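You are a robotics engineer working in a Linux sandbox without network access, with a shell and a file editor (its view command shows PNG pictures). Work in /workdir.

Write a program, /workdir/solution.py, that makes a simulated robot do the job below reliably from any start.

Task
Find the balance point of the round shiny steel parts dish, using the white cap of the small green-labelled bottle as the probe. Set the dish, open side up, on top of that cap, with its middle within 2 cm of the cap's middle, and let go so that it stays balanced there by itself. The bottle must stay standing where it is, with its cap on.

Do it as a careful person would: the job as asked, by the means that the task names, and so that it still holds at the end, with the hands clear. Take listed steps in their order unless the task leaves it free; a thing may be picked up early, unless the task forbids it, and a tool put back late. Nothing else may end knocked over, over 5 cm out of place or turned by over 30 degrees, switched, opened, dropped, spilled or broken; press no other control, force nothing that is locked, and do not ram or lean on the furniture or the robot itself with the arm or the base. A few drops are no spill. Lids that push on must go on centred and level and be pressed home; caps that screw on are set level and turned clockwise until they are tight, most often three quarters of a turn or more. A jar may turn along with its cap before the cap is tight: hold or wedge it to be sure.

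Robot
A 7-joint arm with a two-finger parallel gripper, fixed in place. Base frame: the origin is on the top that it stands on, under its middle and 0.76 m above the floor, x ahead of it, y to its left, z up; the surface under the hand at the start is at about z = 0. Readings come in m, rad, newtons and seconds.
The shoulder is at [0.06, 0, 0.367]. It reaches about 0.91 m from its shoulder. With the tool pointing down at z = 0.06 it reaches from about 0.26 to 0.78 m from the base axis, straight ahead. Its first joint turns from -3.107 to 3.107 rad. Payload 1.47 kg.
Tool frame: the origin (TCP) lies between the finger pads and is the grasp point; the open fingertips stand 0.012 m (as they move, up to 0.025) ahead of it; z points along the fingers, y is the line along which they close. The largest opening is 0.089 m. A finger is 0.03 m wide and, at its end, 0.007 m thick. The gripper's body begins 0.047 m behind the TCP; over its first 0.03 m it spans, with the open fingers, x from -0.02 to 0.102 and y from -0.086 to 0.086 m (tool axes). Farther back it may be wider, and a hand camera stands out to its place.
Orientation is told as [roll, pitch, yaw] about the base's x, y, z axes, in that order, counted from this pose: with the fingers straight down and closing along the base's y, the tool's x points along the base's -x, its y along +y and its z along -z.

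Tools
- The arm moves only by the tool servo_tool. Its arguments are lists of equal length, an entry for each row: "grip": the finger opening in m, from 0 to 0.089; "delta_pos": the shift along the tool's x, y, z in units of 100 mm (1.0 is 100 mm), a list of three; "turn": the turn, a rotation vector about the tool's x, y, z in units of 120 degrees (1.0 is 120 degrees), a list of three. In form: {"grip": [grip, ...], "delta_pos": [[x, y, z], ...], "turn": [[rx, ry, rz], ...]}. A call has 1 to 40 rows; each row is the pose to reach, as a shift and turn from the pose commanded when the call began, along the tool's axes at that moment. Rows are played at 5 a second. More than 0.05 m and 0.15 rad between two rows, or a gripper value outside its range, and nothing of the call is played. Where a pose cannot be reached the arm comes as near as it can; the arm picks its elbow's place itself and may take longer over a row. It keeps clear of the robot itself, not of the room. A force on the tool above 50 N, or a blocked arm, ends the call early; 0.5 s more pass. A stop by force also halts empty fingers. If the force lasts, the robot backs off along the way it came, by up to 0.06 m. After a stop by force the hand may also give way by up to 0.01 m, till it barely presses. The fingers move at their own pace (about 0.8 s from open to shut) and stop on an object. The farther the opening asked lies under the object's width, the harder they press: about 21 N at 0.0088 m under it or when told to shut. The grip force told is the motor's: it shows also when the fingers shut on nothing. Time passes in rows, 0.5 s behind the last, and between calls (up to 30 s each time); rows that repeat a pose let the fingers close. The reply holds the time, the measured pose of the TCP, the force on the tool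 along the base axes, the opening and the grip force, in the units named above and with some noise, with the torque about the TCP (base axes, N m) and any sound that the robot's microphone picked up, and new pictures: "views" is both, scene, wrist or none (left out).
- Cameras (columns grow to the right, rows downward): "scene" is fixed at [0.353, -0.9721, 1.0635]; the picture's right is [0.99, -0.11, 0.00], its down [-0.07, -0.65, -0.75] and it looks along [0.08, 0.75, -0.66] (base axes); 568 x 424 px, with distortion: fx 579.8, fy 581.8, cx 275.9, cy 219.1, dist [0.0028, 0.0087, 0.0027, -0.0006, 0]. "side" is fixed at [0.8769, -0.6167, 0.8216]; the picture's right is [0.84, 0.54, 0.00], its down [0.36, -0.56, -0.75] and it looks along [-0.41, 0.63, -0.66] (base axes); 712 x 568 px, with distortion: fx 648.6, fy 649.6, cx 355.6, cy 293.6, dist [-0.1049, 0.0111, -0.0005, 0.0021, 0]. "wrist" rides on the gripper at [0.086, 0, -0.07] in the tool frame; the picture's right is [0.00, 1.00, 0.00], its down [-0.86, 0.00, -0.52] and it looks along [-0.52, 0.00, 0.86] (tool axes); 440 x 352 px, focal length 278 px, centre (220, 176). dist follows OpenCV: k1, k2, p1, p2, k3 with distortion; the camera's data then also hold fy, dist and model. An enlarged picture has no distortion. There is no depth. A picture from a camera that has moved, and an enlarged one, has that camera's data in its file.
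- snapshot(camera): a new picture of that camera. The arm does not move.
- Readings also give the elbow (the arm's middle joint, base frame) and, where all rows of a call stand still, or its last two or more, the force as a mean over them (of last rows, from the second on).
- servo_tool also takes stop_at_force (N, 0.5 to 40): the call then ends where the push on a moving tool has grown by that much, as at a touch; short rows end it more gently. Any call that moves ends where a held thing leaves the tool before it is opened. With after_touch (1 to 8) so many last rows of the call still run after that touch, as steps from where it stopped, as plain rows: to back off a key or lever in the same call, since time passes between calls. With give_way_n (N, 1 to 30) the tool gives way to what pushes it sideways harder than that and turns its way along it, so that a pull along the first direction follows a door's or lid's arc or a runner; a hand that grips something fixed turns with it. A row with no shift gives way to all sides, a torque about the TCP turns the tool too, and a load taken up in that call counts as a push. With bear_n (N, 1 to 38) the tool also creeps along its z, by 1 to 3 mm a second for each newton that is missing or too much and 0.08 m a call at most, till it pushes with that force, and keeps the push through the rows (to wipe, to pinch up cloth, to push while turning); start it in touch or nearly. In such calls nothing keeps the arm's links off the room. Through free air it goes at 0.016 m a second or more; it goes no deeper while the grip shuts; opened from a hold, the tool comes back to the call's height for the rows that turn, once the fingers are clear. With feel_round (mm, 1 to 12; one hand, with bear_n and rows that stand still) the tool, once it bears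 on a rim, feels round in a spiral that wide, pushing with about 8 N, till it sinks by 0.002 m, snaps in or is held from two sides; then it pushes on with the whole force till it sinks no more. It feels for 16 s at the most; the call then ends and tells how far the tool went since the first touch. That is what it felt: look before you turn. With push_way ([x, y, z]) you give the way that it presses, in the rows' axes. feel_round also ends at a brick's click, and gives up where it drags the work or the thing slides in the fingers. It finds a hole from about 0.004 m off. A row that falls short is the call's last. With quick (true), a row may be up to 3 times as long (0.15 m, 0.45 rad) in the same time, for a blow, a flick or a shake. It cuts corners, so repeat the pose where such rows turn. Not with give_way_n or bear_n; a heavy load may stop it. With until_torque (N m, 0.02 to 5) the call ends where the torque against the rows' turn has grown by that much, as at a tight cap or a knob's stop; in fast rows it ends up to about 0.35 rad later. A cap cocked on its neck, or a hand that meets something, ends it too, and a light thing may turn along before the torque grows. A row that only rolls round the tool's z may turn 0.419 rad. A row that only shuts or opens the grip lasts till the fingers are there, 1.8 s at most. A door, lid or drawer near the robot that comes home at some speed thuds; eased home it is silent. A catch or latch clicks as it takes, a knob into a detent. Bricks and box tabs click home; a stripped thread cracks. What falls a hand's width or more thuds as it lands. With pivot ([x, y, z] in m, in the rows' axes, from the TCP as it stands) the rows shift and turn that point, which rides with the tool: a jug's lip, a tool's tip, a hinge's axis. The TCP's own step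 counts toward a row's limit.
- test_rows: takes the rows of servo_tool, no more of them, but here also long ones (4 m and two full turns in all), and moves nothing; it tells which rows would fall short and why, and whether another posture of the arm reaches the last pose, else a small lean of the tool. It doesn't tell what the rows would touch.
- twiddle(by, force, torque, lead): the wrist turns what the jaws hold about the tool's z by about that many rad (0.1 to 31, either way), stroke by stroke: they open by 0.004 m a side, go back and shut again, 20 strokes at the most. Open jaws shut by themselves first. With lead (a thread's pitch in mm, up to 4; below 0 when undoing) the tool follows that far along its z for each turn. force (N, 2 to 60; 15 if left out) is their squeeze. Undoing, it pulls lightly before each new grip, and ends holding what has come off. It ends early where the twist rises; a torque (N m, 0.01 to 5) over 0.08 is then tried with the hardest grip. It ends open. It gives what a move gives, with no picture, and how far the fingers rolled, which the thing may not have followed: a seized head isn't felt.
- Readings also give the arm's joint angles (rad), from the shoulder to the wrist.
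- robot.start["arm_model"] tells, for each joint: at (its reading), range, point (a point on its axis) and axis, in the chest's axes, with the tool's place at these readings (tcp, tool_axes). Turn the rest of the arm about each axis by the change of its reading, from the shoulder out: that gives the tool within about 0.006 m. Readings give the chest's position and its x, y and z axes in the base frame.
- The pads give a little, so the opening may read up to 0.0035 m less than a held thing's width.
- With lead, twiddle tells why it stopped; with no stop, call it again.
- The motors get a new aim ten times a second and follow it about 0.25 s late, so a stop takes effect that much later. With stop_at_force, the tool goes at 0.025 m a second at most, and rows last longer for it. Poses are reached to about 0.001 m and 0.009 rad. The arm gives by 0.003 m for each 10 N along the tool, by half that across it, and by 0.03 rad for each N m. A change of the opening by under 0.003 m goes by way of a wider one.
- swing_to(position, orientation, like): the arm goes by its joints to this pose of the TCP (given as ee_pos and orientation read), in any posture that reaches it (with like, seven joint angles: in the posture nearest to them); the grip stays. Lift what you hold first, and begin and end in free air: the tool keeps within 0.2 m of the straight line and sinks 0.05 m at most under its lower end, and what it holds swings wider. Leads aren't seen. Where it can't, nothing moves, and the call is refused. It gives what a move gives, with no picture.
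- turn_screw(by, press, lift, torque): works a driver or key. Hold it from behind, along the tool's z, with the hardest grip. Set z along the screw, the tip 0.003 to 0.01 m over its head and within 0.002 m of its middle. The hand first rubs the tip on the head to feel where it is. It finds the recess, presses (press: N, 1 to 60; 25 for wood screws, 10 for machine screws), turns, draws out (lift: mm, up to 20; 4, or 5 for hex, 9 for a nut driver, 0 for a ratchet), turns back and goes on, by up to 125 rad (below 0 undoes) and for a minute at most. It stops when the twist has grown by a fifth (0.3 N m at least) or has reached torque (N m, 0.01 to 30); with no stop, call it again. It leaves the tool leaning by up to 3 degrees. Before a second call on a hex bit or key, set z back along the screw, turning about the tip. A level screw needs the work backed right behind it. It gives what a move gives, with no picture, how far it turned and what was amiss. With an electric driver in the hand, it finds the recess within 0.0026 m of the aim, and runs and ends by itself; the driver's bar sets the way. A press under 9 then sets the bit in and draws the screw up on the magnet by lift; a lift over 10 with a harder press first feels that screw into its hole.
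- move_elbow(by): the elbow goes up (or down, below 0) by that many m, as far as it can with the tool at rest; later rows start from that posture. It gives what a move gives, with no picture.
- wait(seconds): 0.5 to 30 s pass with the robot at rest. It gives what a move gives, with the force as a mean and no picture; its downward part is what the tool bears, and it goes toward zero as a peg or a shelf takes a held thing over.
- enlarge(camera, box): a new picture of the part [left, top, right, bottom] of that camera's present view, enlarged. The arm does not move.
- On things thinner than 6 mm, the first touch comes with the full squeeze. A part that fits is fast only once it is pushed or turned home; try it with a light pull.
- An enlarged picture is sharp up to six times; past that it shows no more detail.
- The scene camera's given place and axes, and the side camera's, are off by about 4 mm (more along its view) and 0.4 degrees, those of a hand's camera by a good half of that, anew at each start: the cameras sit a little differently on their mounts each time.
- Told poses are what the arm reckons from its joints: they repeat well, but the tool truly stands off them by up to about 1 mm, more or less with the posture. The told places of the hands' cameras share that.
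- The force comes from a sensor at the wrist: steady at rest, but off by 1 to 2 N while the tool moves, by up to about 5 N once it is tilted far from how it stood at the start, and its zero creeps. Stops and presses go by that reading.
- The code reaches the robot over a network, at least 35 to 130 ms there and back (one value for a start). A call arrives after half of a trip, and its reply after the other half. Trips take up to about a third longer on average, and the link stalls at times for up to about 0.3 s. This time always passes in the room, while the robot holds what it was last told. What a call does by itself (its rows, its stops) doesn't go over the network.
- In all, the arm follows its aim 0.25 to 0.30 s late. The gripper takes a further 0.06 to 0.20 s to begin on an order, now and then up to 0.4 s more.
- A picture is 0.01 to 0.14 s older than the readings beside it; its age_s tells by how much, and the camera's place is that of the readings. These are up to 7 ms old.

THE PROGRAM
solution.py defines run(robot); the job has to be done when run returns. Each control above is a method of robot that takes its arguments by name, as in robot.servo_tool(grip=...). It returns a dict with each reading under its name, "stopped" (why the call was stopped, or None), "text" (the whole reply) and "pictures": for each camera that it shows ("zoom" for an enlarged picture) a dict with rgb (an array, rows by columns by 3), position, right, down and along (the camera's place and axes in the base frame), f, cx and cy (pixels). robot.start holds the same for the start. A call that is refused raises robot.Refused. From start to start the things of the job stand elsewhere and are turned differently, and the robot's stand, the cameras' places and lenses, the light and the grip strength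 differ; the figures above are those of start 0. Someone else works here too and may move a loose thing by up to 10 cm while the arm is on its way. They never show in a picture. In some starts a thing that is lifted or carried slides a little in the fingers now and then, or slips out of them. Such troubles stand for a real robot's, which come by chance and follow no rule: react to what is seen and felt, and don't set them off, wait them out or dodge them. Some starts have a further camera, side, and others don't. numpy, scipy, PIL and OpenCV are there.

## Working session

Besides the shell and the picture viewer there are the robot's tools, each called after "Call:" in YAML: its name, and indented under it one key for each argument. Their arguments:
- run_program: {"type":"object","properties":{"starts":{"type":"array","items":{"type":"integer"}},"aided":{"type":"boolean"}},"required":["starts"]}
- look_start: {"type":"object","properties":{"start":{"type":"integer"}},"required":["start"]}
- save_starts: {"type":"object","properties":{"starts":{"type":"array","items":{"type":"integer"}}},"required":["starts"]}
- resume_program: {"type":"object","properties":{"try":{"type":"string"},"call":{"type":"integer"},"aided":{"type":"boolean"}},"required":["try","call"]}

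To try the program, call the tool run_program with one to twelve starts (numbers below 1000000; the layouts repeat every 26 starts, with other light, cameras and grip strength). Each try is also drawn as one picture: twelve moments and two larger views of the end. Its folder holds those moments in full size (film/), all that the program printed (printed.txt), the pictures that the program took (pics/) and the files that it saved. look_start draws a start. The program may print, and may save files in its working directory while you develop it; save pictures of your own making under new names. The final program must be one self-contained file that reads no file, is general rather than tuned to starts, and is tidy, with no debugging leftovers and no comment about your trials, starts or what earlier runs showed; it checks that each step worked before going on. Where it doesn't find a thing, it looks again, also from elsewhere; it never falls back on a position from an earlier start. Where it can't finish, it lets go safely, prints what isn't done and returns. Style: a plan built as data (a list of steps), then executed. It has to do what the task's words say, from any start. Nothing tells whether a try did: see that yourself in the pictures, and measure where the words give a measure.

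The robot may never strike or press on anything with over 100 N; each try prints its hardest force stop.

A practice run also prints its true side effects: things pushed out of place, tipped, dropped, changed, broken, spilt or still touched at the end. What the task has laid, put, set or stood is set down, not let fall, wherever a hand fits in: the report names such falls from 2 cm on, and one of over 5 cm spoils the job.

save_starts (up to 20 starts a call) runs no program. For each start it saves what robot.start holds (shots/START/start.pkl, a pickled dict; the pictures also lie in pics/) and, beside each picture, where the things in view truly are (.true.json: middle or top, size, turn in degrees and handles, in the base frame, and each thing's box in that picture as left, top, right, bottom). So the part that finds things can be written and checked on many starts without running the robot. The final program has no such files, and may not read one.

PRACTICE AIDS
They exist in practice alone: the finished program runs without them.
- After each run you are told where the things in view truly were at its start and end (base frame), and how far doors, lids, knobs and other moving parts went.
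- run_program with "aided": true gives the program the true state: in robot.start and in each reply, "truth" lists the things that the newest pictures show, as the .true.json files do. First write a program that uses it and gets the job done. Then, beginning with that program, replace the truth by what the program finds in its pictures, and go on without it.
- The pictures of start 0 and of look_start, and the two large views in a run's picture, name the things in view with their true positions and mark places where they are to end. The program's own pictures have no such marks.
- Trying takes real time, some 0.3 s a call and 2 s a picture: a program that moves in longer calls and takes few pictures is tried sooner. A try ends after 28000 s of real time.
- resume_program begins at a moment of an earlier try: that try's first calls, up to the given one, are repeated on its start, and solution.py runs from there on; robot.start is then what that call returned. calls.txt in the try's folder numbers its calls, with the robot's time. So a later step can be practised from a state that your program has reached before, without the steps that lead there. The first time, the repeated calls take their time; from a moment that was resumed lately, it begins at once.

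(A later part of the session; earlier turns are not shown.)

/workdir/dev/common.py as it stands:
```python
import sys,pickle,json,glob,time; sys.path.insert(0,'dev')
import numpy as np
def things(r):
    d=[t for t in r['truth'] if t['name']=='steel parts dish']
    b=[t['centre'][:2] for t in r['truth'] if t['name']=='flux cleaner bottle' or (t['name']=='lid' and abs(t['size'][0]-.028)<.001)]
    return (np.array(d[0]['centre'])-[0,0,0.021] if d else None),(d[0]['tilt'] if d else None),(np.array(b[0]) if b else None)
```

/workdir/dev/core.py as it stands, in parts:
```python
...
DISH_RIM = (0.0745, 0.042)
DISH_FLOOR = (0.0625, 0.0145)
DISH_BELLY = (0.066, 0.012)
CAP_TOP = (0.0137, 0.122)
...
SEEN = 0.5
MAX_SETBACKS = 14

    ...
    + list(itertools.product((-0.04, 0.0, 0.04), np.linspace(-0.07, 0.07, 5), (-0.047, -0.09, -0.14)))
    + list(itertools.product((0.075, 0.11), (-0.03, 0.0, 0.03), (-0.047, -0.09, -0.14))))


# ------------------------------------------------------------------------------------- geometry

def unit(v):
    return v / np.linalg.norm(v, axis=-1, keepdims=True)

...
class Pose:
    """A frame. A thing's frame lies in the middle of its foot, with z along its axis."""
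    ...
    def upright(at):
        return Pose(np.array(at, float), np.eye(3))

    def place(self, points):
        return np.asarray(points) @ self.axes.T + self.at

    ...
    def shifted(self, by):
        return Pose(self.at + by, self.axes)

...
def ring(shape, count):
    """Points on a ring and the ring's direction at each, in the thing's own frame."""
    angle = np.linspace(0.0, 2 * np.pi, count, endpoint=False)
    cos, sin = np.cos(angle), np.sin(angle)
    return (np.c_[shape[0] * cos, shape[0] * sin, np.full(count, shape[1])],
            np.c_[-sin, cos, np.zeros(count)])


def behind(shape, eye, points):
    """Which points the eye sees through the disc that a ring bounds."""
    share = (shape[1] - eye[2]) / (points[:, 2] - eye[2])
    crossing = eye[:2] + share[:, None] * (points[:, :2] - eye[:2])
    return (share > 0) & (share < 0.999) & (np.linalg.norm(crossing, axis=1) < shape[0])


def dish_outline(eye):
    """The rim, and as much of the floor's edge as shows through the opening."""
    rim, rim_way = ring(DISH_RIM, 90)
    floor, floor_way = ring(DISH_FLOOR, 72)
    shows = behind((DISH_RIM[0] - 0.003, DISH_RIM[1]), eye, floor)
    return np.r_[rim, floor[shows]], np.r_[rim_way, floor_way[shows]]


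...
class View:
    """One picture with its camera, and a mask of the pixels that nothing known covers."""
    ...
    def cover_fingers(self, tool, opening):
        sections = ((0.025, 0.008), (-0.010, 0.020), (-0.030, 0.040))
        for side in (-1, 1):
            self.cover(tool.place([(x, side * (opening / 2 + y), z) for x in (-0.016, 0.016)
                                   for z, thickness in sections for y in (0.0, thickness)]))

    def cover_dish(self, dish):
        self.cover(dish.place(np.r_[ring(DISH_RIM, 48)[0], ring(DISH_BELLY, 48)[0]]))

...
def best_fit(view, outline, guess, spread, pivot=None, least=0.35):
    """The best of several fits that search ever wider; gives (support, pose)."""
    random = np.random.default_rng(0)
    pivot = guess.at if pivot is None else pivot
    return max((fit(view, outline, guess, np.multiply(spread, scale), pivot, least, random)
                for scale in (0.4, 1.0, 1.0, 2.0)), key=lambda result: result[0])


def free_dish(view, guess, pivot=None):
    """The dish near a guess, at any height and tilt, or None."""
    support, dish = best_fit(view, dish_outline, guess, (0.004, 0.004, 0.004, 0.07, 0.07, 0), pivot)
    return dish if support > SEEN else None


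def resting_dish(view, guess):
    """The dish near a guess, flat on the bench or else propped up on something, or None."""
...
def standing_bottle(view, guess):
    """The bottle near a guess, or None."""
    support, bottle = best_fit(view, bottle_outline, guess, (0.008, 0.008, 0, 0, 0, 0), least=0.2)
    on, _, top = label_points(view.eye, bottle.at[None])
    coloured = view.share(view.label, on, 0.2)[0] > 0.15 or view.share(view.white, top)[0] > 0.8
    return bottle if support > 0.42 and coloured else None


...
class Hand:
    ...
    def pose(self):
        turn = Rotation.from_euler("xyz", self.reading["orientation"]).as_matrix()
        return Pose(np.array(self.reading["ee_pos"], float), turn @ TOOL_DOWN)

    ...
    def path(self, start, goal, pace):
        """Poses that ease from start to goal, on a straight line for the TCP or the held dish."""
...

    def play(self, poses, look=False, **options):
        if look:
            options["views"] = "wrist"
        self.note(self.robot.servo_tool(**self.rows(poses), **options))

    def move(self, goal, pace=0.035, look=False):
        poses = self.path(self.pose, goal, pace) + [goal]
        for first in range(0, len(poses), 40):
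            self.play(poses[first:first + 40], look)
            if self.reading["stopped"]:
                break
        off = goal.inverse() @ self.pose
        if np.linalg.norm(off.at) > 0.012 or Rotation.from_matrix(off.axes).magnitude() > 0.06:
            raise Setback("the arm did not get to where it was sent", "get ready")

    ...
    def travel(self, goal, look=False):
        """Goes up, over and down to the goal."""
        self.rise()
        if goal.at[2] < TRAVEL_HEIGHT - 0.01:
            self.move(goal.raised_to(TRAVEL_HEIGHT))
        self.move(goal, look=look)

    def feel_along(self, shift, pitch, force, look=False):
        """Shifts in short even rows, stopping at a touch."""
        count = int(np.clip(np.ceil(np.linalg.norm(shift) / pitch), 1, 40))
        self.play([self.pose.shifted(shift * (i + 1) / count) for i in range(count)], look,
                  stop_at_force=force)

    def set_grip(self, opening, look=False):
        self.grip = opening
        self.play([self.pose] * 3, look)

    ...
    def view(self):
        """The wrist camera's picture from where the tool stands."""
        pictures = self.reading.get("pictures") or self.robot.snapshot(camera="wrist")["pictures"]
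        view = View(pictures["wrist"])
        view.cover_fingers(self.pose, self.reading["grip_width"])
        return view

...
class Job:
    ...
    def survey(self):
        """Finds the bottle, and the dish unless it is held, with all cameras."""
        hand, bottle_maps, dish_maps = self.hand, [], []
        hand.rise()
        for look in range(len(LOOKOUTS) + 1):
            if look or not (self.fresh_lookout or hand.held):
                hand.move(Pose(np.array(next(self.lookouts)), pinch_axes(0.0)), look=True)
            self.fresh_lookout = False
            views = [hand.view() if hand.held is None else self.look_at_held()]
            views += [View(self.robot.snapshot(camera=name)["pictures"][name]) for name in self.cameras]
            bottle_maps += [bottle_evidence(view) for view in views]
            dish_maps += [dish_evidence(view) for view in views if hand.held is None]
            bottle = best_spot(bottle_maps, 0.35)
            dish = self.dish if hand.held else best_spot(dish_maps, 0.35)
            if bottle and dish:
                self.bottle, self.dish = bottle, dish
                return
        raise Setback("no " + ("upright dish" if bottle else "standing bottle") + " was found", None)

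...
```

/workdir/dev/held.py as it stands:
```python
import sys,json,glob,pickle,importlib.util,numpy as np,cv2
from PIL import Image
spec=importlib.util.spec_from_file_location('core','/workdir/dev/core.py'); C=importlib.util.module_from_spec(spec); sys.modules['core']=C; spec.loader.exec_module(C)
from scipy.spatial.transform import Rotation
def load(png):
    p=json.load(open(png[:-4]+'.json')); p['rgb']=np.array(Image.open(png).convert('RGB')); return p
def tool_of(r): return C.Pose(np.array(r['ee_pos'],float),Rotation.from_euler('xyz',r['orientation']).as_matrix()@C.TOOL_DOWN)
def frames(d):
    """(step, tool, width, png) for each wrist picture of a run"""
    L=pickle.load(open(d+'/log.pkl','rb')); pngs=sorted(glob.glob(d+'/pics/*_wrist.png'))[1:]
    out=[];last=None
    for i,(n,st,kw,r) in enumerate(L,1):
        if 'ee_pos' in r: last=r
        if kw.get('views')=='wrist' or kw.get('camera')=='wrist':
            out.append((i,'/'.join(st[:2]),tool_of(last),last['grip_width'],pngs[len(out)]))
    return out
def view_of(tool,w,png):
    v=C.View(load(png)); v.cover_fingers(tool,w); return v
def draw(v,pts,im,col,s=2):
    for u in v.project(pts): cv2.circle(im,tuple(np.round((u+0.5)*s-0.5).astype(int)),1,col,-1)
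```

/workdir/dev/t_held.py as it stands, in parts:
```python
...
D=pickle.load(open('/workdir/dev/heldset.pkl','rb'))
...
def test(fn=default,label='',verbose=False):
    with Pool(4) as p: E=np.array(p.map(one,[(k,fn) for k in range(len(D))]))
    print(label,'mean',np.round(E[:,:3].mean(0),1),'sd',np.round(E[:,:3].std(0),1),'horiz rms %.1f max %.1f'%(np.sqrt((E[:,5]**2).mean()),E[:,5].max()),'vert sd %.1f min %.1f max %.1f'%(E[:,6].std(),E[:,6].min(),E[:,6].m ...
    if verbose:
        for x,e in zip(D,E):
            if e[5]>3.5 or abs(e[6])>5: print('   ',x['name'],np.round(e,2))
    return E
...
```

View /tmp/a.png

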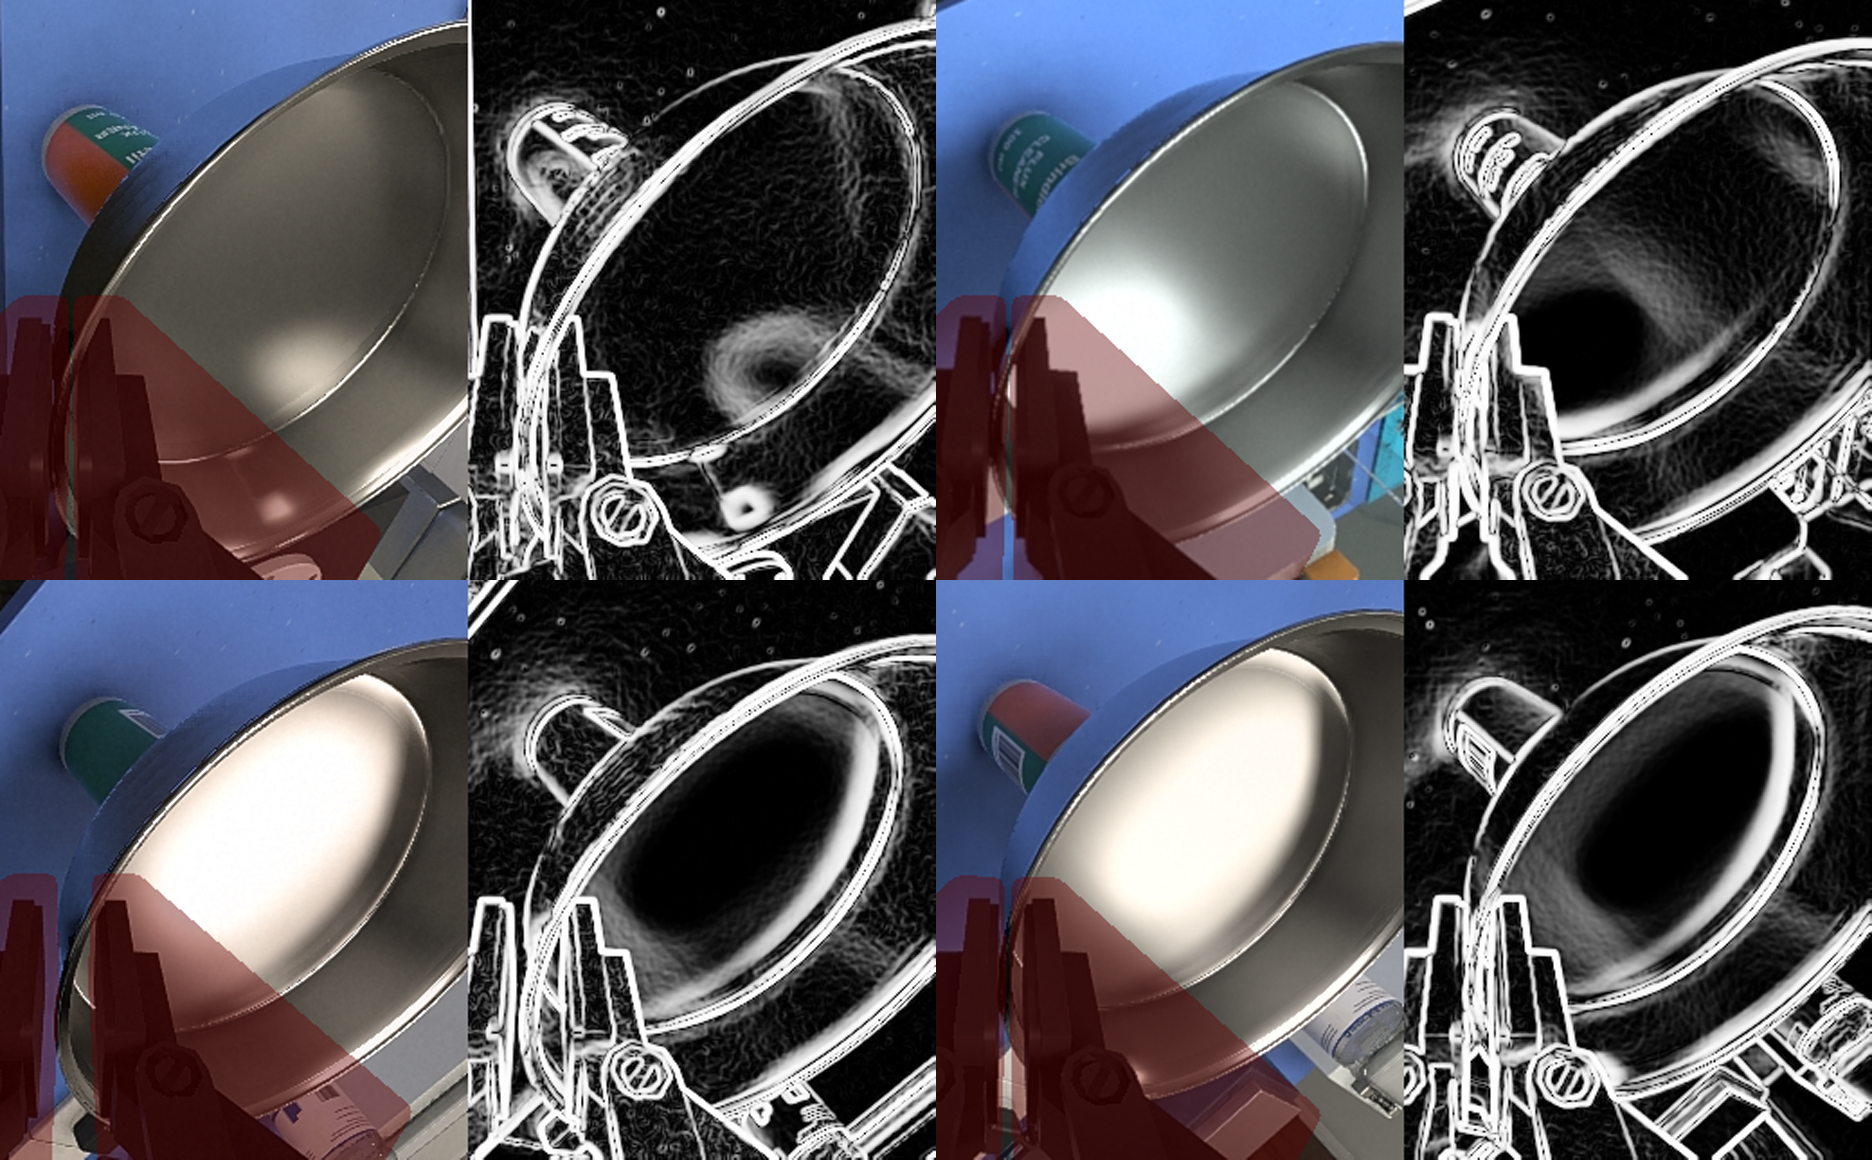

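```bash
cd /workdir && cat > /tmp/t.py <<'EOF'
import sys; sys.path.insert(0,'/workdir/dev')
from t_held import *
import t_held
P=dict(hp=0,sat=0.05,tight=False,belly=None,sig=0.8)
oldinit=C.View.__init__; oldcover=C.View.cover_fingers; oldout=C.dish_outline
def init(self,pic):
    oldinit(self,pic)
    lg=np.log(self.rgb+25.0)
    tone=cv2.GaussianBlur(lg,(0,0),P['sig'])
    if P['hp']: tone=tone-cv2.GaussianBlur(lg,(0,0),P['hp'])
    dx, dy = (cv2.Sobel(tone, cv2.CV_32F, i, 1 - i, scale=1 / 8) for i in (1, 0))
    xx, yy, xy = (np.sum(a * b, axis=2) for a, b in ((dx, dx), (dy, dy), (dx, dy)))
    self.edges = {0: np.dstack([xx - yy, 2 * xy]) / (xx + yy + P['sat'] ** 2)[..., None]}
def cover(self,tool,opening):
    if not P['tight']: return oldcover(self,tool,opening)
    for side in (-1,1):
        for half,zs,th in P['tight']:
            self.cover(tool.place([(x,side*(opening/2+y),z) for x in (-half,half) for z,t in zip(zs,th) for y in (0,t)]))
def outline(eye):
    p,w=oldout(eye)
    if P['belly']:
        b,bw=C.ring(P['belly'],72)
        ok=~C.behind((C.DISH_RIM[0]+0.002,C.DISH_RIM[1]),eye,b)
        p,w=np.r_[p,b[ok]],np.r_[w,bw[ok]]
    return p,w
C.View.__init__=init; C.View.cover_fingers=cover; C.dish_outline=outline
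T=[(0.015,(0.025,-0.012),(0.007,0.007)),(0.010,(0.010,-0.015),(0.016,0.018)),(0.016,(-0.012,-0.03),(0.016,0.022))]
if __name__=='__main__':
  if len(sys.argv)>1:
    P['tight']=T; ims=[]
    for x in [D[k] for k in (10,70,90,120)]:
        tool=C.Pose(*x['tool']); v=C.View(x['pic']); v.cover_fingers(tool,x['w'])
        im=v.rgb.copy(); im[v.free<.5,0]+=70; ims.append(im.clip(0,255).astype(np.uint8))
    for f in frames('runs/008_start45')[:5:1][0::4]+frames('runs/008_start45')[-2:]:
        v=view_of(*f[2:]); im=v.rgb.copy(); im[v.free<.5,0]+=70; ims.append(im.clip(0,255).astype(np.uint8))
    Image.fromarray(np.vstack([np.hstack(ims[:4]),np.hstack(ims[4:])])).save('/tmp/a.png'); sys.exit()
  for ch in (dict(tight=T),dict(hp=3),dict(hp=2,sat=0.035),dict(hp=2,sat=0.07),dict(hp=0,sat=0.12)):
    P.update(ch); test(label=str({k:v for k,v in P.items() if k!='tight'}))
EOF
OMP_NUM_THREADS=1 python3 /tmp/t.py pic; OMP_NUM_THREADS=1 python3 /tmp/t.py
```

```text
{'hp': 0, 'sat': 0.05, 'belly': None, 'sig': 0.8} mean [ 0.3 -0.4 -0.9] sd [1.8 1.6 2.4] horiz rms 2.9 max 6.4 vert sd 2.0 min -4.6 max 5.6 sup min 0.62 mean 0.73
{'hp': 3, 'sat': 0.05, 'belly': None, 'sig': 0.8} mean [ 0.2 -0.3 -0.8] sd [2.  1.8 2.5] horiz rms 3.1 max 8.4 vert sd 2.1 min -3.7 max 6.5 sup min 0.53 mean 0.68
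{'hp': 2, 'sat': 0.035, 'belly': None, 'sig': 0.8} mean [ 0.2 -0.3 -0.8] sd [1.9 1.8 2.5] horiz rms 3.0 max 6.6 vert sd 2.1 min -3.9 max 5.4 sup min 0.56 mean 0.70
{'hp': 2, 'sat': 0.07, 'belly': None, 'sig': 0.8} mean [ 0.3 -0.5 -1.1] sd [1.9 1.8 2.6] horiz rms 3.2 max 8.3 vert sd 2.1 min -3.9 max 6.6 sup min 0.40 mean 0.57
{'hp': 0, 'sat': 0.12, 'belly': None, 'sig': 0.8} mean [ 0.3 -0.5 -1. ] sd [1.9 1.6 2.4] horiz rms 2.9 max 6.5 vert sd 2.0 min -4.4 max 5.4 sup min 0.43 mean 0.56
```

View /tmp/a.png

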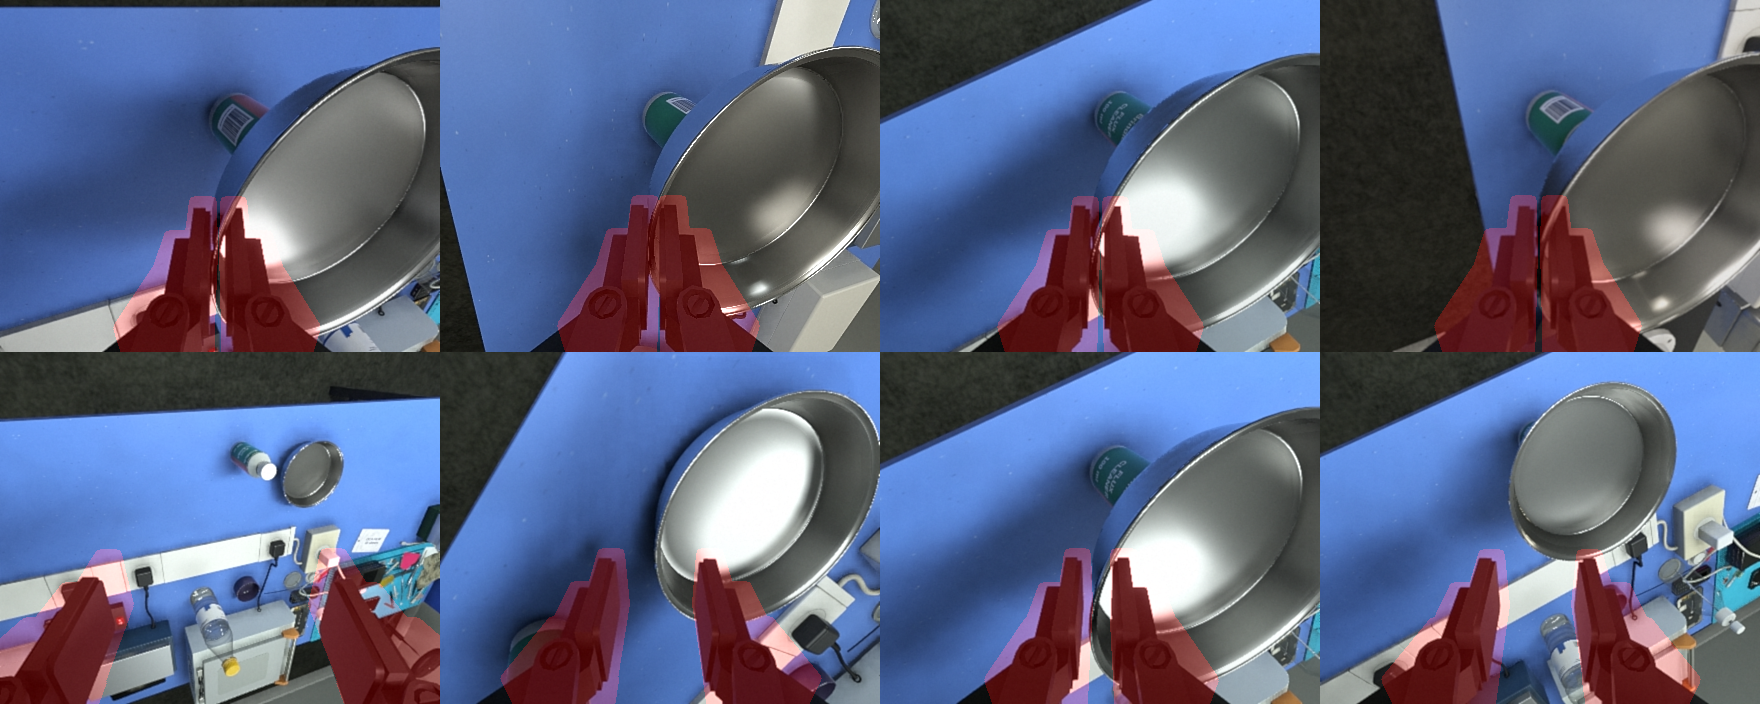

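```bash
cd /workdir && cp /tmp/t.py dev/t_var.py && cat > /tmp/t2.py <<'EOF'
import sys; sys.path.insert(0,'/workdir/dev')
from t_var import *
import re
G=np.array([x['name'] if x['name'].startswith('00') and 'start' in x['name'] else x['name'][:6] for x in D])
def within(E):
    R=E[:,:3].copy()
    for g in set(G): R[G==g]-=np.median(R[G==g],0)
    n=np.linalg.norm(R,axis=1); print('     within-start rms %.2f  p95 %.1f max %.1f'%(np.sqrt((n**2).mean()),np.percentile(n,95),n.max()))
T2=[(0.015,(0.025,-0.012),(0.007,0.007)),(0.008,(0.010,-0.015),(0.014,0.014)),(0.014,(-0.012,-0.03),(0.012,0.020))]
for ch in (dict(tight=T),dict(tight=T2),dict(belly=(0.066,0.012)),dict(belly=(0.064,0.012)),dict(belly=(0.064,0.008)),dict(belly=(0.066,0.016)),dict(belly=None,hp=2.5,sat=0.04)):
    P.update(ch); within(test(label=str({k:v for k,v in P.items() if k!='tight'})))
EOF
OMP_NUM_THREADS=1 python3 /tmp/t2.py
```

```text
{'hp': 0, 'sat': 0.05, 'belly': None, 'sig': 0.8} mean [ 0.3 -0.4 -0.9] sd [1.8 1.6 2.4] horiz rms 2.9 max 6.4 vert sd 2.0 min -4.6 max 5.6 sup min 0.62 mean 0.73
     within-start rms 1.41  p95 3.2 max 4.7
{'hp': 0, 'sat': 0.05, 'belly': None, 'sig': 0.8} mean [ 0.3 -0.5 -1. ] sd [1.8 1.6 2.2] horiz rms 2.8 max 6.3 vert sd 1.9 min -4.9 max 6.0 sup min 0.60 mean 0.72
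     within-start rms 1.44  p95 3.1 max 4.8
{'hp': 0, 'sat': 0.05, 'belly': (0.066, 0.012), 'sig': 0.8} mean [-1.6  1.9  2.4] sd [2.  1.4 2.1] horiz rms 4.0 max 9.0 vert sd 1.9 min -6.7 max 3.9 sup min 0.54 mean 0.64
     within-start rms 1.59  p95 3.1 max 7.4
{'hp': 0, 'sat': 0.05, 'belly': (0.064, 0.012), 'sig': 0.8} mean [ 0.2 -0.4 -0.9] sd [1.9 1.3 2.2] horiz rms 2.6 max 5.9 vert sd 1.9 min -3.6 max 5.9 sup min 0.57 mean 0.69
     within-start rms 0.99  p95 1.7 max 4.6
{'hp': 0, 'sat': 0.05, 'belly': (0.064, 0.008), 'sig': 0.8} mean [-1.3  2.2  2.4] sd [1.9 1.4 2.2] horiz rms 4.1 max 10.1 vert sd 1.9 min -7.3 max 3.4 sup min 0.53 mean 0.64
     within-start rms 1.52  p95 3.2 max 6.7
{'hp': 0, 'sat': 0.05, 'belly': (0.066, 0.016), 'sig': 0.8} mean [ 0.1 -0.8 -1.1] sd [1.8 1.4 2. ] horiz rms 2.7 max 5.5 vert sd 1.8 min -2.6 max 5.8 sup min 0.56 mean 0.69
     within-start rms 0.95  p95 1.7 max 4.2
{'hp': 2.5, 'sat': 0.04, 'belly': None, 'sig': 0.8} mean [ 0.2 -0.3 -0.7] sd [1.9 1.7 2.4] horiz rms 2.9 max 6.4 vert sd 2.0 min -3.9 max 5.5 sup min 0.56 mean 0.69
     within-start rms 1.63  p95 3.4 max 4.8
```

```bash
cd /workdir && python3 - <<'EOF'
import pickle,glob,re
seen=set()
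for d in sorted(glob.glob('runs/008_*')):
    for n,st,kw,r in pickle.load(open(d+'/log.pkl','rb')):
        if n=='test_rows':
            k=re.sub(r'[-\d.]+','#',r['text'])[:90]
            if k not in seen: seen.add(k); print(d,st[:2],list(r),r['text'][:400])
        if n=='snapshot' and 'snap' not in seen: seen.add('snap'); print(r)
EOF
cat dev/t_fit.py | head -60; cat dev/t_search.py
```

```text
{'stopped': None, 'text': 'taken', 'taken': ''}
runs/008_start40 ['measure_cap', 'reaches'] ['stopped', 'text', 'every row is in reach'] every row is in reach
runs/008_start41 ['aim', 'pick_side'] ['stopped', 'text', 'would fall short'] would fall short: row 8 (row 8: the arm is stretched; short by 0.011 m and 0.0 rad; no clear posture reaches the last pose from here)
runs/008_start41 ['aim', 'pick_side'] ['stopped', 'text', 'would fall short'] would fall short: row 11, 12 (row 11: the arm is stretched; short by 0.021 m and 0.0 rad; no clear posture reaches the last pose from here)
runs/008_start41 ['aim', 'pick_side'] ['stopped', 'text', 'would fall short'] would fall short: row 7, 8, 9, 10, 11, 12, 13, 14, 15, 16, 17 (row 7: the arm is stretched; short by 0.01 m and 0.087 rad; no clear posture reaches the last pose from here)
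runs/008_start41 ['aim', 'pick_side'] ['stopped', 'text', 'would fall short'] would fall short: row 8, 9, 10, 11, 12, 13, 14, 15, 16, 17, 18, 19, 20, 21, 22 (row 8: the arm is stretched; short by 0.015 m and 0.122 rad; no clear posture reaches the last pose from here)
runs/008_start41 ['aim', 'pick_side'] ['stopped', 'text', 'would fall short'] would fall short: row 8, 9, 10, 11, 12, 13, 14, 15, 16, 17, 18, 19, 20, 21, 22, 23, 24, 25, 26, 27 (row 8: the arm is stretched; short by 0.006 m and 0.052 rad; no clear posture reaches the last pose from here)
runs/008_start41 ['aim', 'pick_side'] ['stopped', 'text', 'would fall short'] would fall short: row 9, 10, 11, 12, 13, 14, 15, 16, 17, 18, 19, 20, 21, 22, 23, 24, 25, 26, 27, 28, 29, 30, 31, 32 (row 9: the arm is stretched; short by 0.008 m and 0.087 rad; no clear posture reaches the last pose from here)
import sys; sys.path.insert(0,'dev')
from common import *
from vision import *
from collections import defaultdict
def tool(r): return Pose(np.array(r['ee_pos']),Rotation.from_euler('xyz',r['orientation']).as_matrix()@TOOL_DOWN)
rng=np.random.default_rng(1); out=defaultdict(list)
for f in sorted(glob.glob('runs/006*/log.pkl')):
    for r in pickle.load(open(f,'rb')):
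        tag=r.get('tag')
        if tag in(None,'start','near') or 'wrist' not in r['pictures']: continue
        v=View(r['pictures']['wrist']); T=tool(r); v.cover_fingers(T,r['grip_width']); d,tl,b=things(r)
        if d is None: continue
        t0=time.time()
        if tag in('survey','high','hover'):
            p,s=fit(v,dish_outline,Pose(d+rng.normal(size=3)*[.006,.006,0],np.eye(3)),[.008,.008,0])
        else:
            if r['grip_width']<0.002 or (tag=='astride' and abs(np.linalg.norm((d-T.at)[:2])-.072)>.01): continue
            R=Rotation.from_rotvec(rng.normal(size=3)*[.05,.05,0]).as_matrix(); piv=T.at if tag not in('away','final') else d
            g=Pose(R@(d-piv)+piv+rng.normal(size=3)*.003,R)
            p,s=fit(v,dish_outline,g,[.004]*3,0.07,piv)
        out['D '+tag].append([*((p.place([0,0,.021])-d-[0,0,.021])*1000),np.degrees(p.tilt),tl,s,time.time()-t0])
        if tag in('look','over','touch'):
            v.cover_dish(p); t0=time.time()
            q,s=fit(v,bottle_outline,Pose.upright(*(b+rng.normal(size=2)*.005)),[.008,.008,0],least=.2)
            out['B '+tag].append([*((q.at[:2]-b)*1000),*((q.at-p.at)[:2]*1000-(b-d[:2])*1000),0,s,time.time()-t0])
np.set_printoptions(precision=2,suppress=True,linewidth=150)
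for k,v in out.items():
    v=np.array(v); print(k.ljust(10),len(v),'mean',v.mean(0),'maxabs',abs(v).max(0)[:4],'min s %.2f'%v[:,5].min())
print(np.array(out['B over'])); print(np.array(out['D over']))
import sys,pickle,json,glob,time; sys.path.insert(0,'dev')
from vision import *
def tool(r): return Pose(np.array(r['ee_pos']),Rotation.from_euler('xyz',r['orientation']).as_matrix()@TOOL_DOWN)
def tr(things):
    d=[t['centre'][:2] for t in things if t['name']=='steel parts dish']
    b=[t['centre'][:2] for t in things if t['name']=='flux cleaner bottle' or (t['name']=='lid' and abs(t['size'][0]-.028)<.001)]
    return np.array(d[0]),np.array(b[0])
def rep(m,t):
    dist=np.linalg.norm(GRID[...,:2]-t,axis=-1); near=np.where(dist<0.025,m,0)
    i=np.unravel_index(np.argmax(near),m.shape)
    return '%.2f/%.2f(%2.0f)'%(near.max(),m[dist>0.04].max(),dist[i]*1000 if near.max()>0 else -1)
for i in range(40):
    s=pickle.load(open(f'shots/{i}/start.pkl','rb'))
    th=sum([json.load(open(f))['things'] for f in glob.glob(f'shots/{i}/pics/*.true.json')],[])
    d,b=tr(th); D=[];B=[];t0=time.time()
    for c in ('scene','side','wrist'):
        v=View(s['pictures'][c])
        if c=='wrist': v.cover_fingers(tool(s),s['grip_width'])
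        D.append(rep(dish_evidence(v),d)); B.append(rep(bottle_evidence(v),b))
    print('%2d'%i,'D',*D,' B',*B,'%.1f'%(time.time()-t0))
for f in sorted(glob.glob('runs/006*/log.pkl')):
    L=pickle.load(open(f,'rb')); r=[x for x in L if x.get('tag')=='survey'][0]; d,b=tr(r['truth']+L[0]['truth'])
    v=View(r['pictures']['wrist']); v.cover_fingers(tool(r),r['grip_width'])
    print(f[9:-8],rep(dish_evidence(v),d),rep(bottle_evidence(v),b))
```

```bash
cd /workdir && cp dev/core.py dev/v1_core.py && python3 - <<'EOF'
import re
s=open('dev/core.py').read()
def rep(a,b,n=1):
    global s
    assert s.count(a)==n,(a,s.count(a))
    s=s.replace(a,b)
rep("DISH_BELLY = (0.066, 0.012)","DISH_BELLY = (0.065, 0.014)")
rep("MAX_SETBACKS = 14","MAX_SETBACKS = 24")
rep('''    + list(itertools.product((0.075, 0.11), (-0.03, 0.0, 0.03), (-0.047, -0.09, -0.14))))
''','''    + list(itertools.product((0.075, 0.11), (-0.03, 0.0, 0.03), (-0.047, -0.09, -0.14))))

# A finger as blocks: half the width, then (z, thickness) at each end, in the tool frame.
FINGER_BLOCKS = [(0.015, (0.025, 0.007), (-0.012, 0.007)),
                 (0.008, (0.010, 0.014), (-0.015, 0.014)),
                 (0.014, (-0.012, 0.012), (-0.030, 0.020))]
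''')
rep('''    """The rim, and as much of the floor's edge as shows through the opening."""
    rim, rim_way = ring(DISH_RIM, 90)
    floor, floor_way = ring(DISH_FLOOR, 72)
    shows = behind((DISH_RIM[0] - 0.003, DISH_RIM[1]), eye, floor)
    return np.r_[rim, floor[shows]], np.r_[rim_way, floor_way[shows]]
''','''    """The rim, the floor's edge where it shows inside the rim, and the belly where it shows outside."""
    rim, rim_way = ring(DISH_RIM, 90)
    floor, floor_way = ring(DISH_FLOOR, 72)
    belly, belly_way = ring(DISH_BELLY, 72)
    inside = behind((DISH_RIM[0] - 0.003, DISH_RIM[1]), eye, floor)
    outside = ~behind((DISH_RIM[0] + 0.002, DISH_RIM[1]), eye, belly)
    return (np.r_[rim, floor[inside], belly[outside]],
            np.r_[rim_way, floor_way[inside], belly_way[outside]])
''')
rep('''        sections = ((0.025, 0.008), (-0.010, 0.020), (-0.030, 0.040))
        for side in (-1, 1):
            self.cover(tool.place([(x, side * (opening / 2 + y), z) for x in (-0.016, 0.016)
                                   for z, thickness in sections for y in (0.0, thickness)]))
''','''        for side, (half, *ends) in itertools.product((-1, 1), FINGER_BLOCKS):
            self.cover(tool.place([(x, side * (opening / 2 + y), z) for x in (-half, half)
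                                   for z, thickness in ends for y in (0.0, thickness)]))
''')
# pictures are always taken afresh
rep('''    def play(self, poses, look=False, **options):
        if look:
            options["views"] = "wrist"
''','''    def play(self, poses, **options):
''')
rep('''        pictures = self.reading.get("pictures") or self.robot.snapshot(camera="wrist")["pictures"]
        view = View(pictures["wrist"])
''','''        view = View(self.robot.snapshot(camera="wrist")["pictures"]["wrist"])
''')
rep('''        self.play([self.pose.shifted(shift * (i + 1) / count) for i in range(count)], look,
                  stop_at_force=force)''','''        self.play([self.pose.shifted(shift * (i + 1) / count) for i in range(count)], stop_at_force=force)''')
s=s.replace(", look=False","").replace(", look=True","").replace(", look=look","").replace("], look)","])").replace("* 3, look)","* 3)")
open('dev/core.py','w').write(s)
EOF
grep -n "look\b" dev/core.py
cat > dev/t_all.py <<'EOF'
import sys; sys.path.insert(0,'/workdir/dev')
from held import *
from common import things
from collections import defaultdict
from multiprocessing import Pool
cv2.setNumThreads(1)
np.set_printoptions(precision=2,suppress=True,linewidth=160)
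def job(f):
    rng=np.random.default_rng(1); out=[]
    for r in pickle.load(open(f,'rb')):
        tag=r.get('tag')
        if tag in(None,'start','near') or 'wrist' not in r['pictures']: continue
        v=C.View(r['pictures']['wrist']); T=tool_of(r); v.cover_fingers(T,r['grip_width']); d,tl,b=things(r)
        if d is None: continue
        if tag in('survey','high','hover'):
            s,p=C.best_fit(v,C.dish_outline,C.Pose.upright(d+rng.normal(size=3)*[.006,.006,0]),(.008,.008,0,0,0,0))
            s2,_=C.best_fit(v,C.dish_outline,C.Pose.upright(d+[0.07,0.03,0]),(.008,.008,0,0,0,0))
        else:
            if r['grip_width']<0.002 or (tag=='astride' and abs(np.linalg.norm((d-T.at)[:2])-.072)>.01): continue
            R=Rotation.from_rotvec(rng.normal(size=3)*[.05,.05,0]).as_matrix(); piv=T.at if tag not in('away','final') else d
            g=C.Pose(R@(d-piv)+piv+rng.normal(size=3)*.003,R)
            s,p=C.best_fit(v,C.dish_outline,g,(.004,.004,.004,.07,.07,0),piv)
            s2,_=C.best_fit(v,C.dish_outline,g.shifted([0.05,0.03,-0.08]),(.004,.004,.004,.07,.07,0),piv)
        out.append(('D '+tag,[*((p.place([0,0,.021])-d-[0,0,.021])*1000),np.degrees(p.tilt)-tl,s,s2]))
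        if tag in('look','over','touch'):
            v.cover_dish(p)
            s,q=C.best_fit(v,C.bottle_outline,C.Pose.upright([*(b+rng.normal(size=2)*.005),0]),(.008,.008,0,0,0,0),least=.2)
            s2,_=C.best_fit(v,C.bottle_outline,C.Pose.upright([*(b+[0.0,0.09]),0]),(.008,.008,0,0,0,0),least=.2)
            out.append(('B '+tag,[*((q.at[:2]-b)*1000),*((q.at-p.at)[:2]*1000-(b-d[:2])*1000),s,s2]))
    return out
if __name__=='__main__':
    out=defaultdict(list)
    with Pool(2) as p:
        for o in p.map(job,sorted(glob.glob('/workdir/runs/006*/log.pkl'))):
            for k,v in o: out[k].append(v)
    for k,v in out.items():
        v=np.array(v); print(k.ljust(10),'%2d'%len(v),'mean',v.mean(0)[:5],'maxabs',abs(v).max(0)[:4],'min s %.2f'%v[:,4].min(),'false max %.2f'%v[:,5].max())
EOF
OMP_NUM_THREADS=1 python3 dev/t_all.py; OMP_NUM_THREADS=1 python3 dev/t_held.py | head -1
```

```text
569:        for look in range(len(LOOKOUTS) + 1):
570:            if look or not (self.fresh_lookout or hand.held):
D survey   12 mean [0.88 0.38 0.   0.   0.71] maxabs [4.47 5.92 0.   0.  ] min s 0.68 false max 0.73
D high     12 mean [ 0.64 -0.54  0.    0.    0.75] maxabs [3.26 4.12 0.   0.  ] min s 0.71 false max 0.81
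D hover    12 mean [ 3.11 -0.53  0.    0.    0.76] maxabs [29.76  6.95  0.    0.  ] min s 0.66 false max 0.82
D astride  10 mean [ 0.14 -0.24  0.35  0.44  0.75] maxabs [2.97 3.82 2.11 0.74] min s 0.72 false max 0.49
D pinch    10 mean [-0.08 -0.3   0.61  0.54  0.76] maxabs [2.56 4.15 2.04 1.14] min s 0.72 false max 0.52
D lift     10 mean [-0.12 -0.19  0.45  0.04  0.74] maxabs [2.71 3.71 1.7  0.57] min s 0.67 false max 0.51
D rise      9 mean [ 0.02 -0.19  0.38 -0.03  0.7 ] maxabs [2.41 3.24 2.57 0.85] min s 0.63 false max 0.43
D look      9 mean [-0.32 -0.    0.14  0.17  0.72] maxabs [2.58 3.96 2.04 0.87] min s 0.66 false max 0.59
B look      9 mean [-0.08 -0.16  0.36 -0.34  0.71] maxabs [2.73 3.31 1.86 1.83] min s 0.66 false max 0.73
D over      9 mean [-0.63  0.24  0.08  0.17  0.72] maxabs [2.87 3.39 1.77 1.09] min s 0.64 false max 0.35
B over      9 mean [-0.18 -0.13  0.61 -0.59  0.67] maxabs [3.32 3.65 2.22 2.49] min s 0.57 false max 0.77
D touch     9 mean [-0.49  0.43  0.11  0.36  0.72] maxabs [3.19 4.05 2.01 0.89] min s 0.64 false max 0.44
B touch     9 mean [-0.03 -0.14  0.46 -0.79  0.67] maxabs [3.38 3.84 1.65 2.06] min s 0.56 false max 0.77
D loosen    9 mean [-0.4   0.16  0.42  0.43  0.73] maxabs [3.37 4.29 2.16 0.81] min s 0.65 false max 0.41
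D open      9 mean [-0.85  0.28  0.91  0.39  0.72] maxabs [3.26 4.36 2.59 0.56] min s 0.65 false max 0.50
D away      9 mean [ 0.79  0.09 -0.16  0.68  0.72] maxabs [6.22 3.64 4.63 1.87] min s 0.66 false max 0.48
D final     9 mean [-0.41 -0.05  0.63  0.75  0.75] maxabs [3.19 3.39 3.37 1.72] min s 0.71 false max 0.65
 mean [ 0.2 -0.6 -1. ] sd [1.8 1.4 2.1] horiz rms 2.6 max 5.6 vert sd 1.9 min -3.1 max 5.8 sup min 0.57 mean 0.69Exception ignored on flushing sys.stdout:
BrokenPipeError: [Errno 32] Broken pipe
```

```bash
cd /workdir && cat > dev/t_false.py <<'EOF'
import sys; sys.path.insert(0,'/workdir/dev')
from held import *
from common import things
from collections import defaultdict
from multiprocessing import Pool
cv2.setNumThreads(1)
def job(f):
    rng=np.random.default_rng(1); out=[]
    for r in pickle.load(open(f,'rb')):
        tag=r.get('tag')
        if tag not in('high','hover','look','over','touch','final') or 'wrist' not in r['pictures']: continue
        v=C.View(r['pictures']['wrist']); T=tool_of(r); v.cover_fingers(T,r['grip_width']); d,tl,b=things(r)
        if d is None: continue
        offs=[rng.uniform(0.03,0.1)*np.array([np.cos(a),np.sin(a),0]) for a in rng.uniform(0,1)+np.arange(5)*2*np.pi/5]
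        if tag in('high','hover'):
            for o in offs:
                p=C.resting_dish(v,C.Pose.upright(d+o))
                out.append(('D '+tag,'none' if p is None else 'found' if np.linalg.norm((p.at-d)[:2])<0.012 else 'FALSE %s %s tilt %.2f'%(f[-16:-8],np.round(p.at-d,3),p.tilt)))
        elif tag=='final':
            for o in offs:
                p=C.free_dish(v,C.Pose.upright(d+o+[0,0,0.12]))
                out.append(('D '+tag,'none' if p is None else 'found' if np.linalg.norm((p.at-d))<0.012 else 'FALSE %s %s tilt %.2f'%(f[-16:-8],np.round(p.at-d,3),p.tilt)))
        else:
            p=C.free_dish(v,C.Pose.upright(d),T.at); v.cover_dish(p)
            for o in offs:
                q=C.standing_bottle(v,C.Pose.upright([*b,0]).shifted(o))
                out.append(('B '+tag,'none' if q is None else 'found' if np.linalg.norm(q.at[:2]-b)<0.007 else 'FALSE %s %s'%(f[-16:-8],np.round(q.at[:2]-b,3))))
    return out
if __name__=='__main__':
    from collections import Counter
    out=Counter()
    with Pool(2) as p:
        for o in p.map(job,sorted(glob.glob('/workdir/runs/006*/log.pkl'))): out.update(o)
    for k in sorted(out): print(k,out[k])
EOF
OMP_NUM_THREADS=1 python3 dev/t_false.py
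```

```text
('B look', 'found') 28
('B look', 'none') 17
('B over', 'found') 24
('B over', 'none') 21
('B touch', 'found') 31
('B touch', 'none') 14
('D final', 'FALSE 6_start1 [-0.03  -0.102  0.117] tilt 0.52') 1
('D final', 'FALSE 6_start7 [-0.05  -0.038  0.158] tilt 0.49') 1
('D final', 'FALSE _start12 [-0.052 -0.087  0.127] tilt 0.51') 1
('D final', 'FALSE _start18 [-0.04  -0.057  0.099] tilt 0.46') 1
('D final', 'FALSE _start18 [-0.057  0.059  0.155] tilt 0.46') 1
('D final', 'FALSE _start18 [0.036 0.03  0.141] tilt 0.46') 1
('D final', 'FALSE _start19 [ 0.029 -0.044  0.128] tilt 0.59') 1
('D final', 'FALSE _start19 [ 0.029 -0.059  0.135] tilt 0.42') 1
('D final', 'FALSE _start19 [ 0.035 -0.068  0.131] tilt 0.43') 1
('D final', 'FALSE _start20 [ 0.018 -0.061  0.124] tilt 0.59') 1
('D final', 'FALSE _start20 [ 0.073 -0.101  0.112] tilt 0.34') 1
('D final', 'FALSE _start22 [ 0.136 -0.051  0.13 ] tilt 0.48') 1
('D final', 'none') 33
('D high', 'found') 53
('D high', 'none') 7
('D hover', 'FALSE 6_start3 [ 0.028 -0.006  0.   ] tilt 0.00') 1
('D hover', 'FALSE 6_start3 [ 0.03  -0.007  0.   ] tilt 0.00') 4
('D hover', 'found') 48
('D hover', 'none') 7
```

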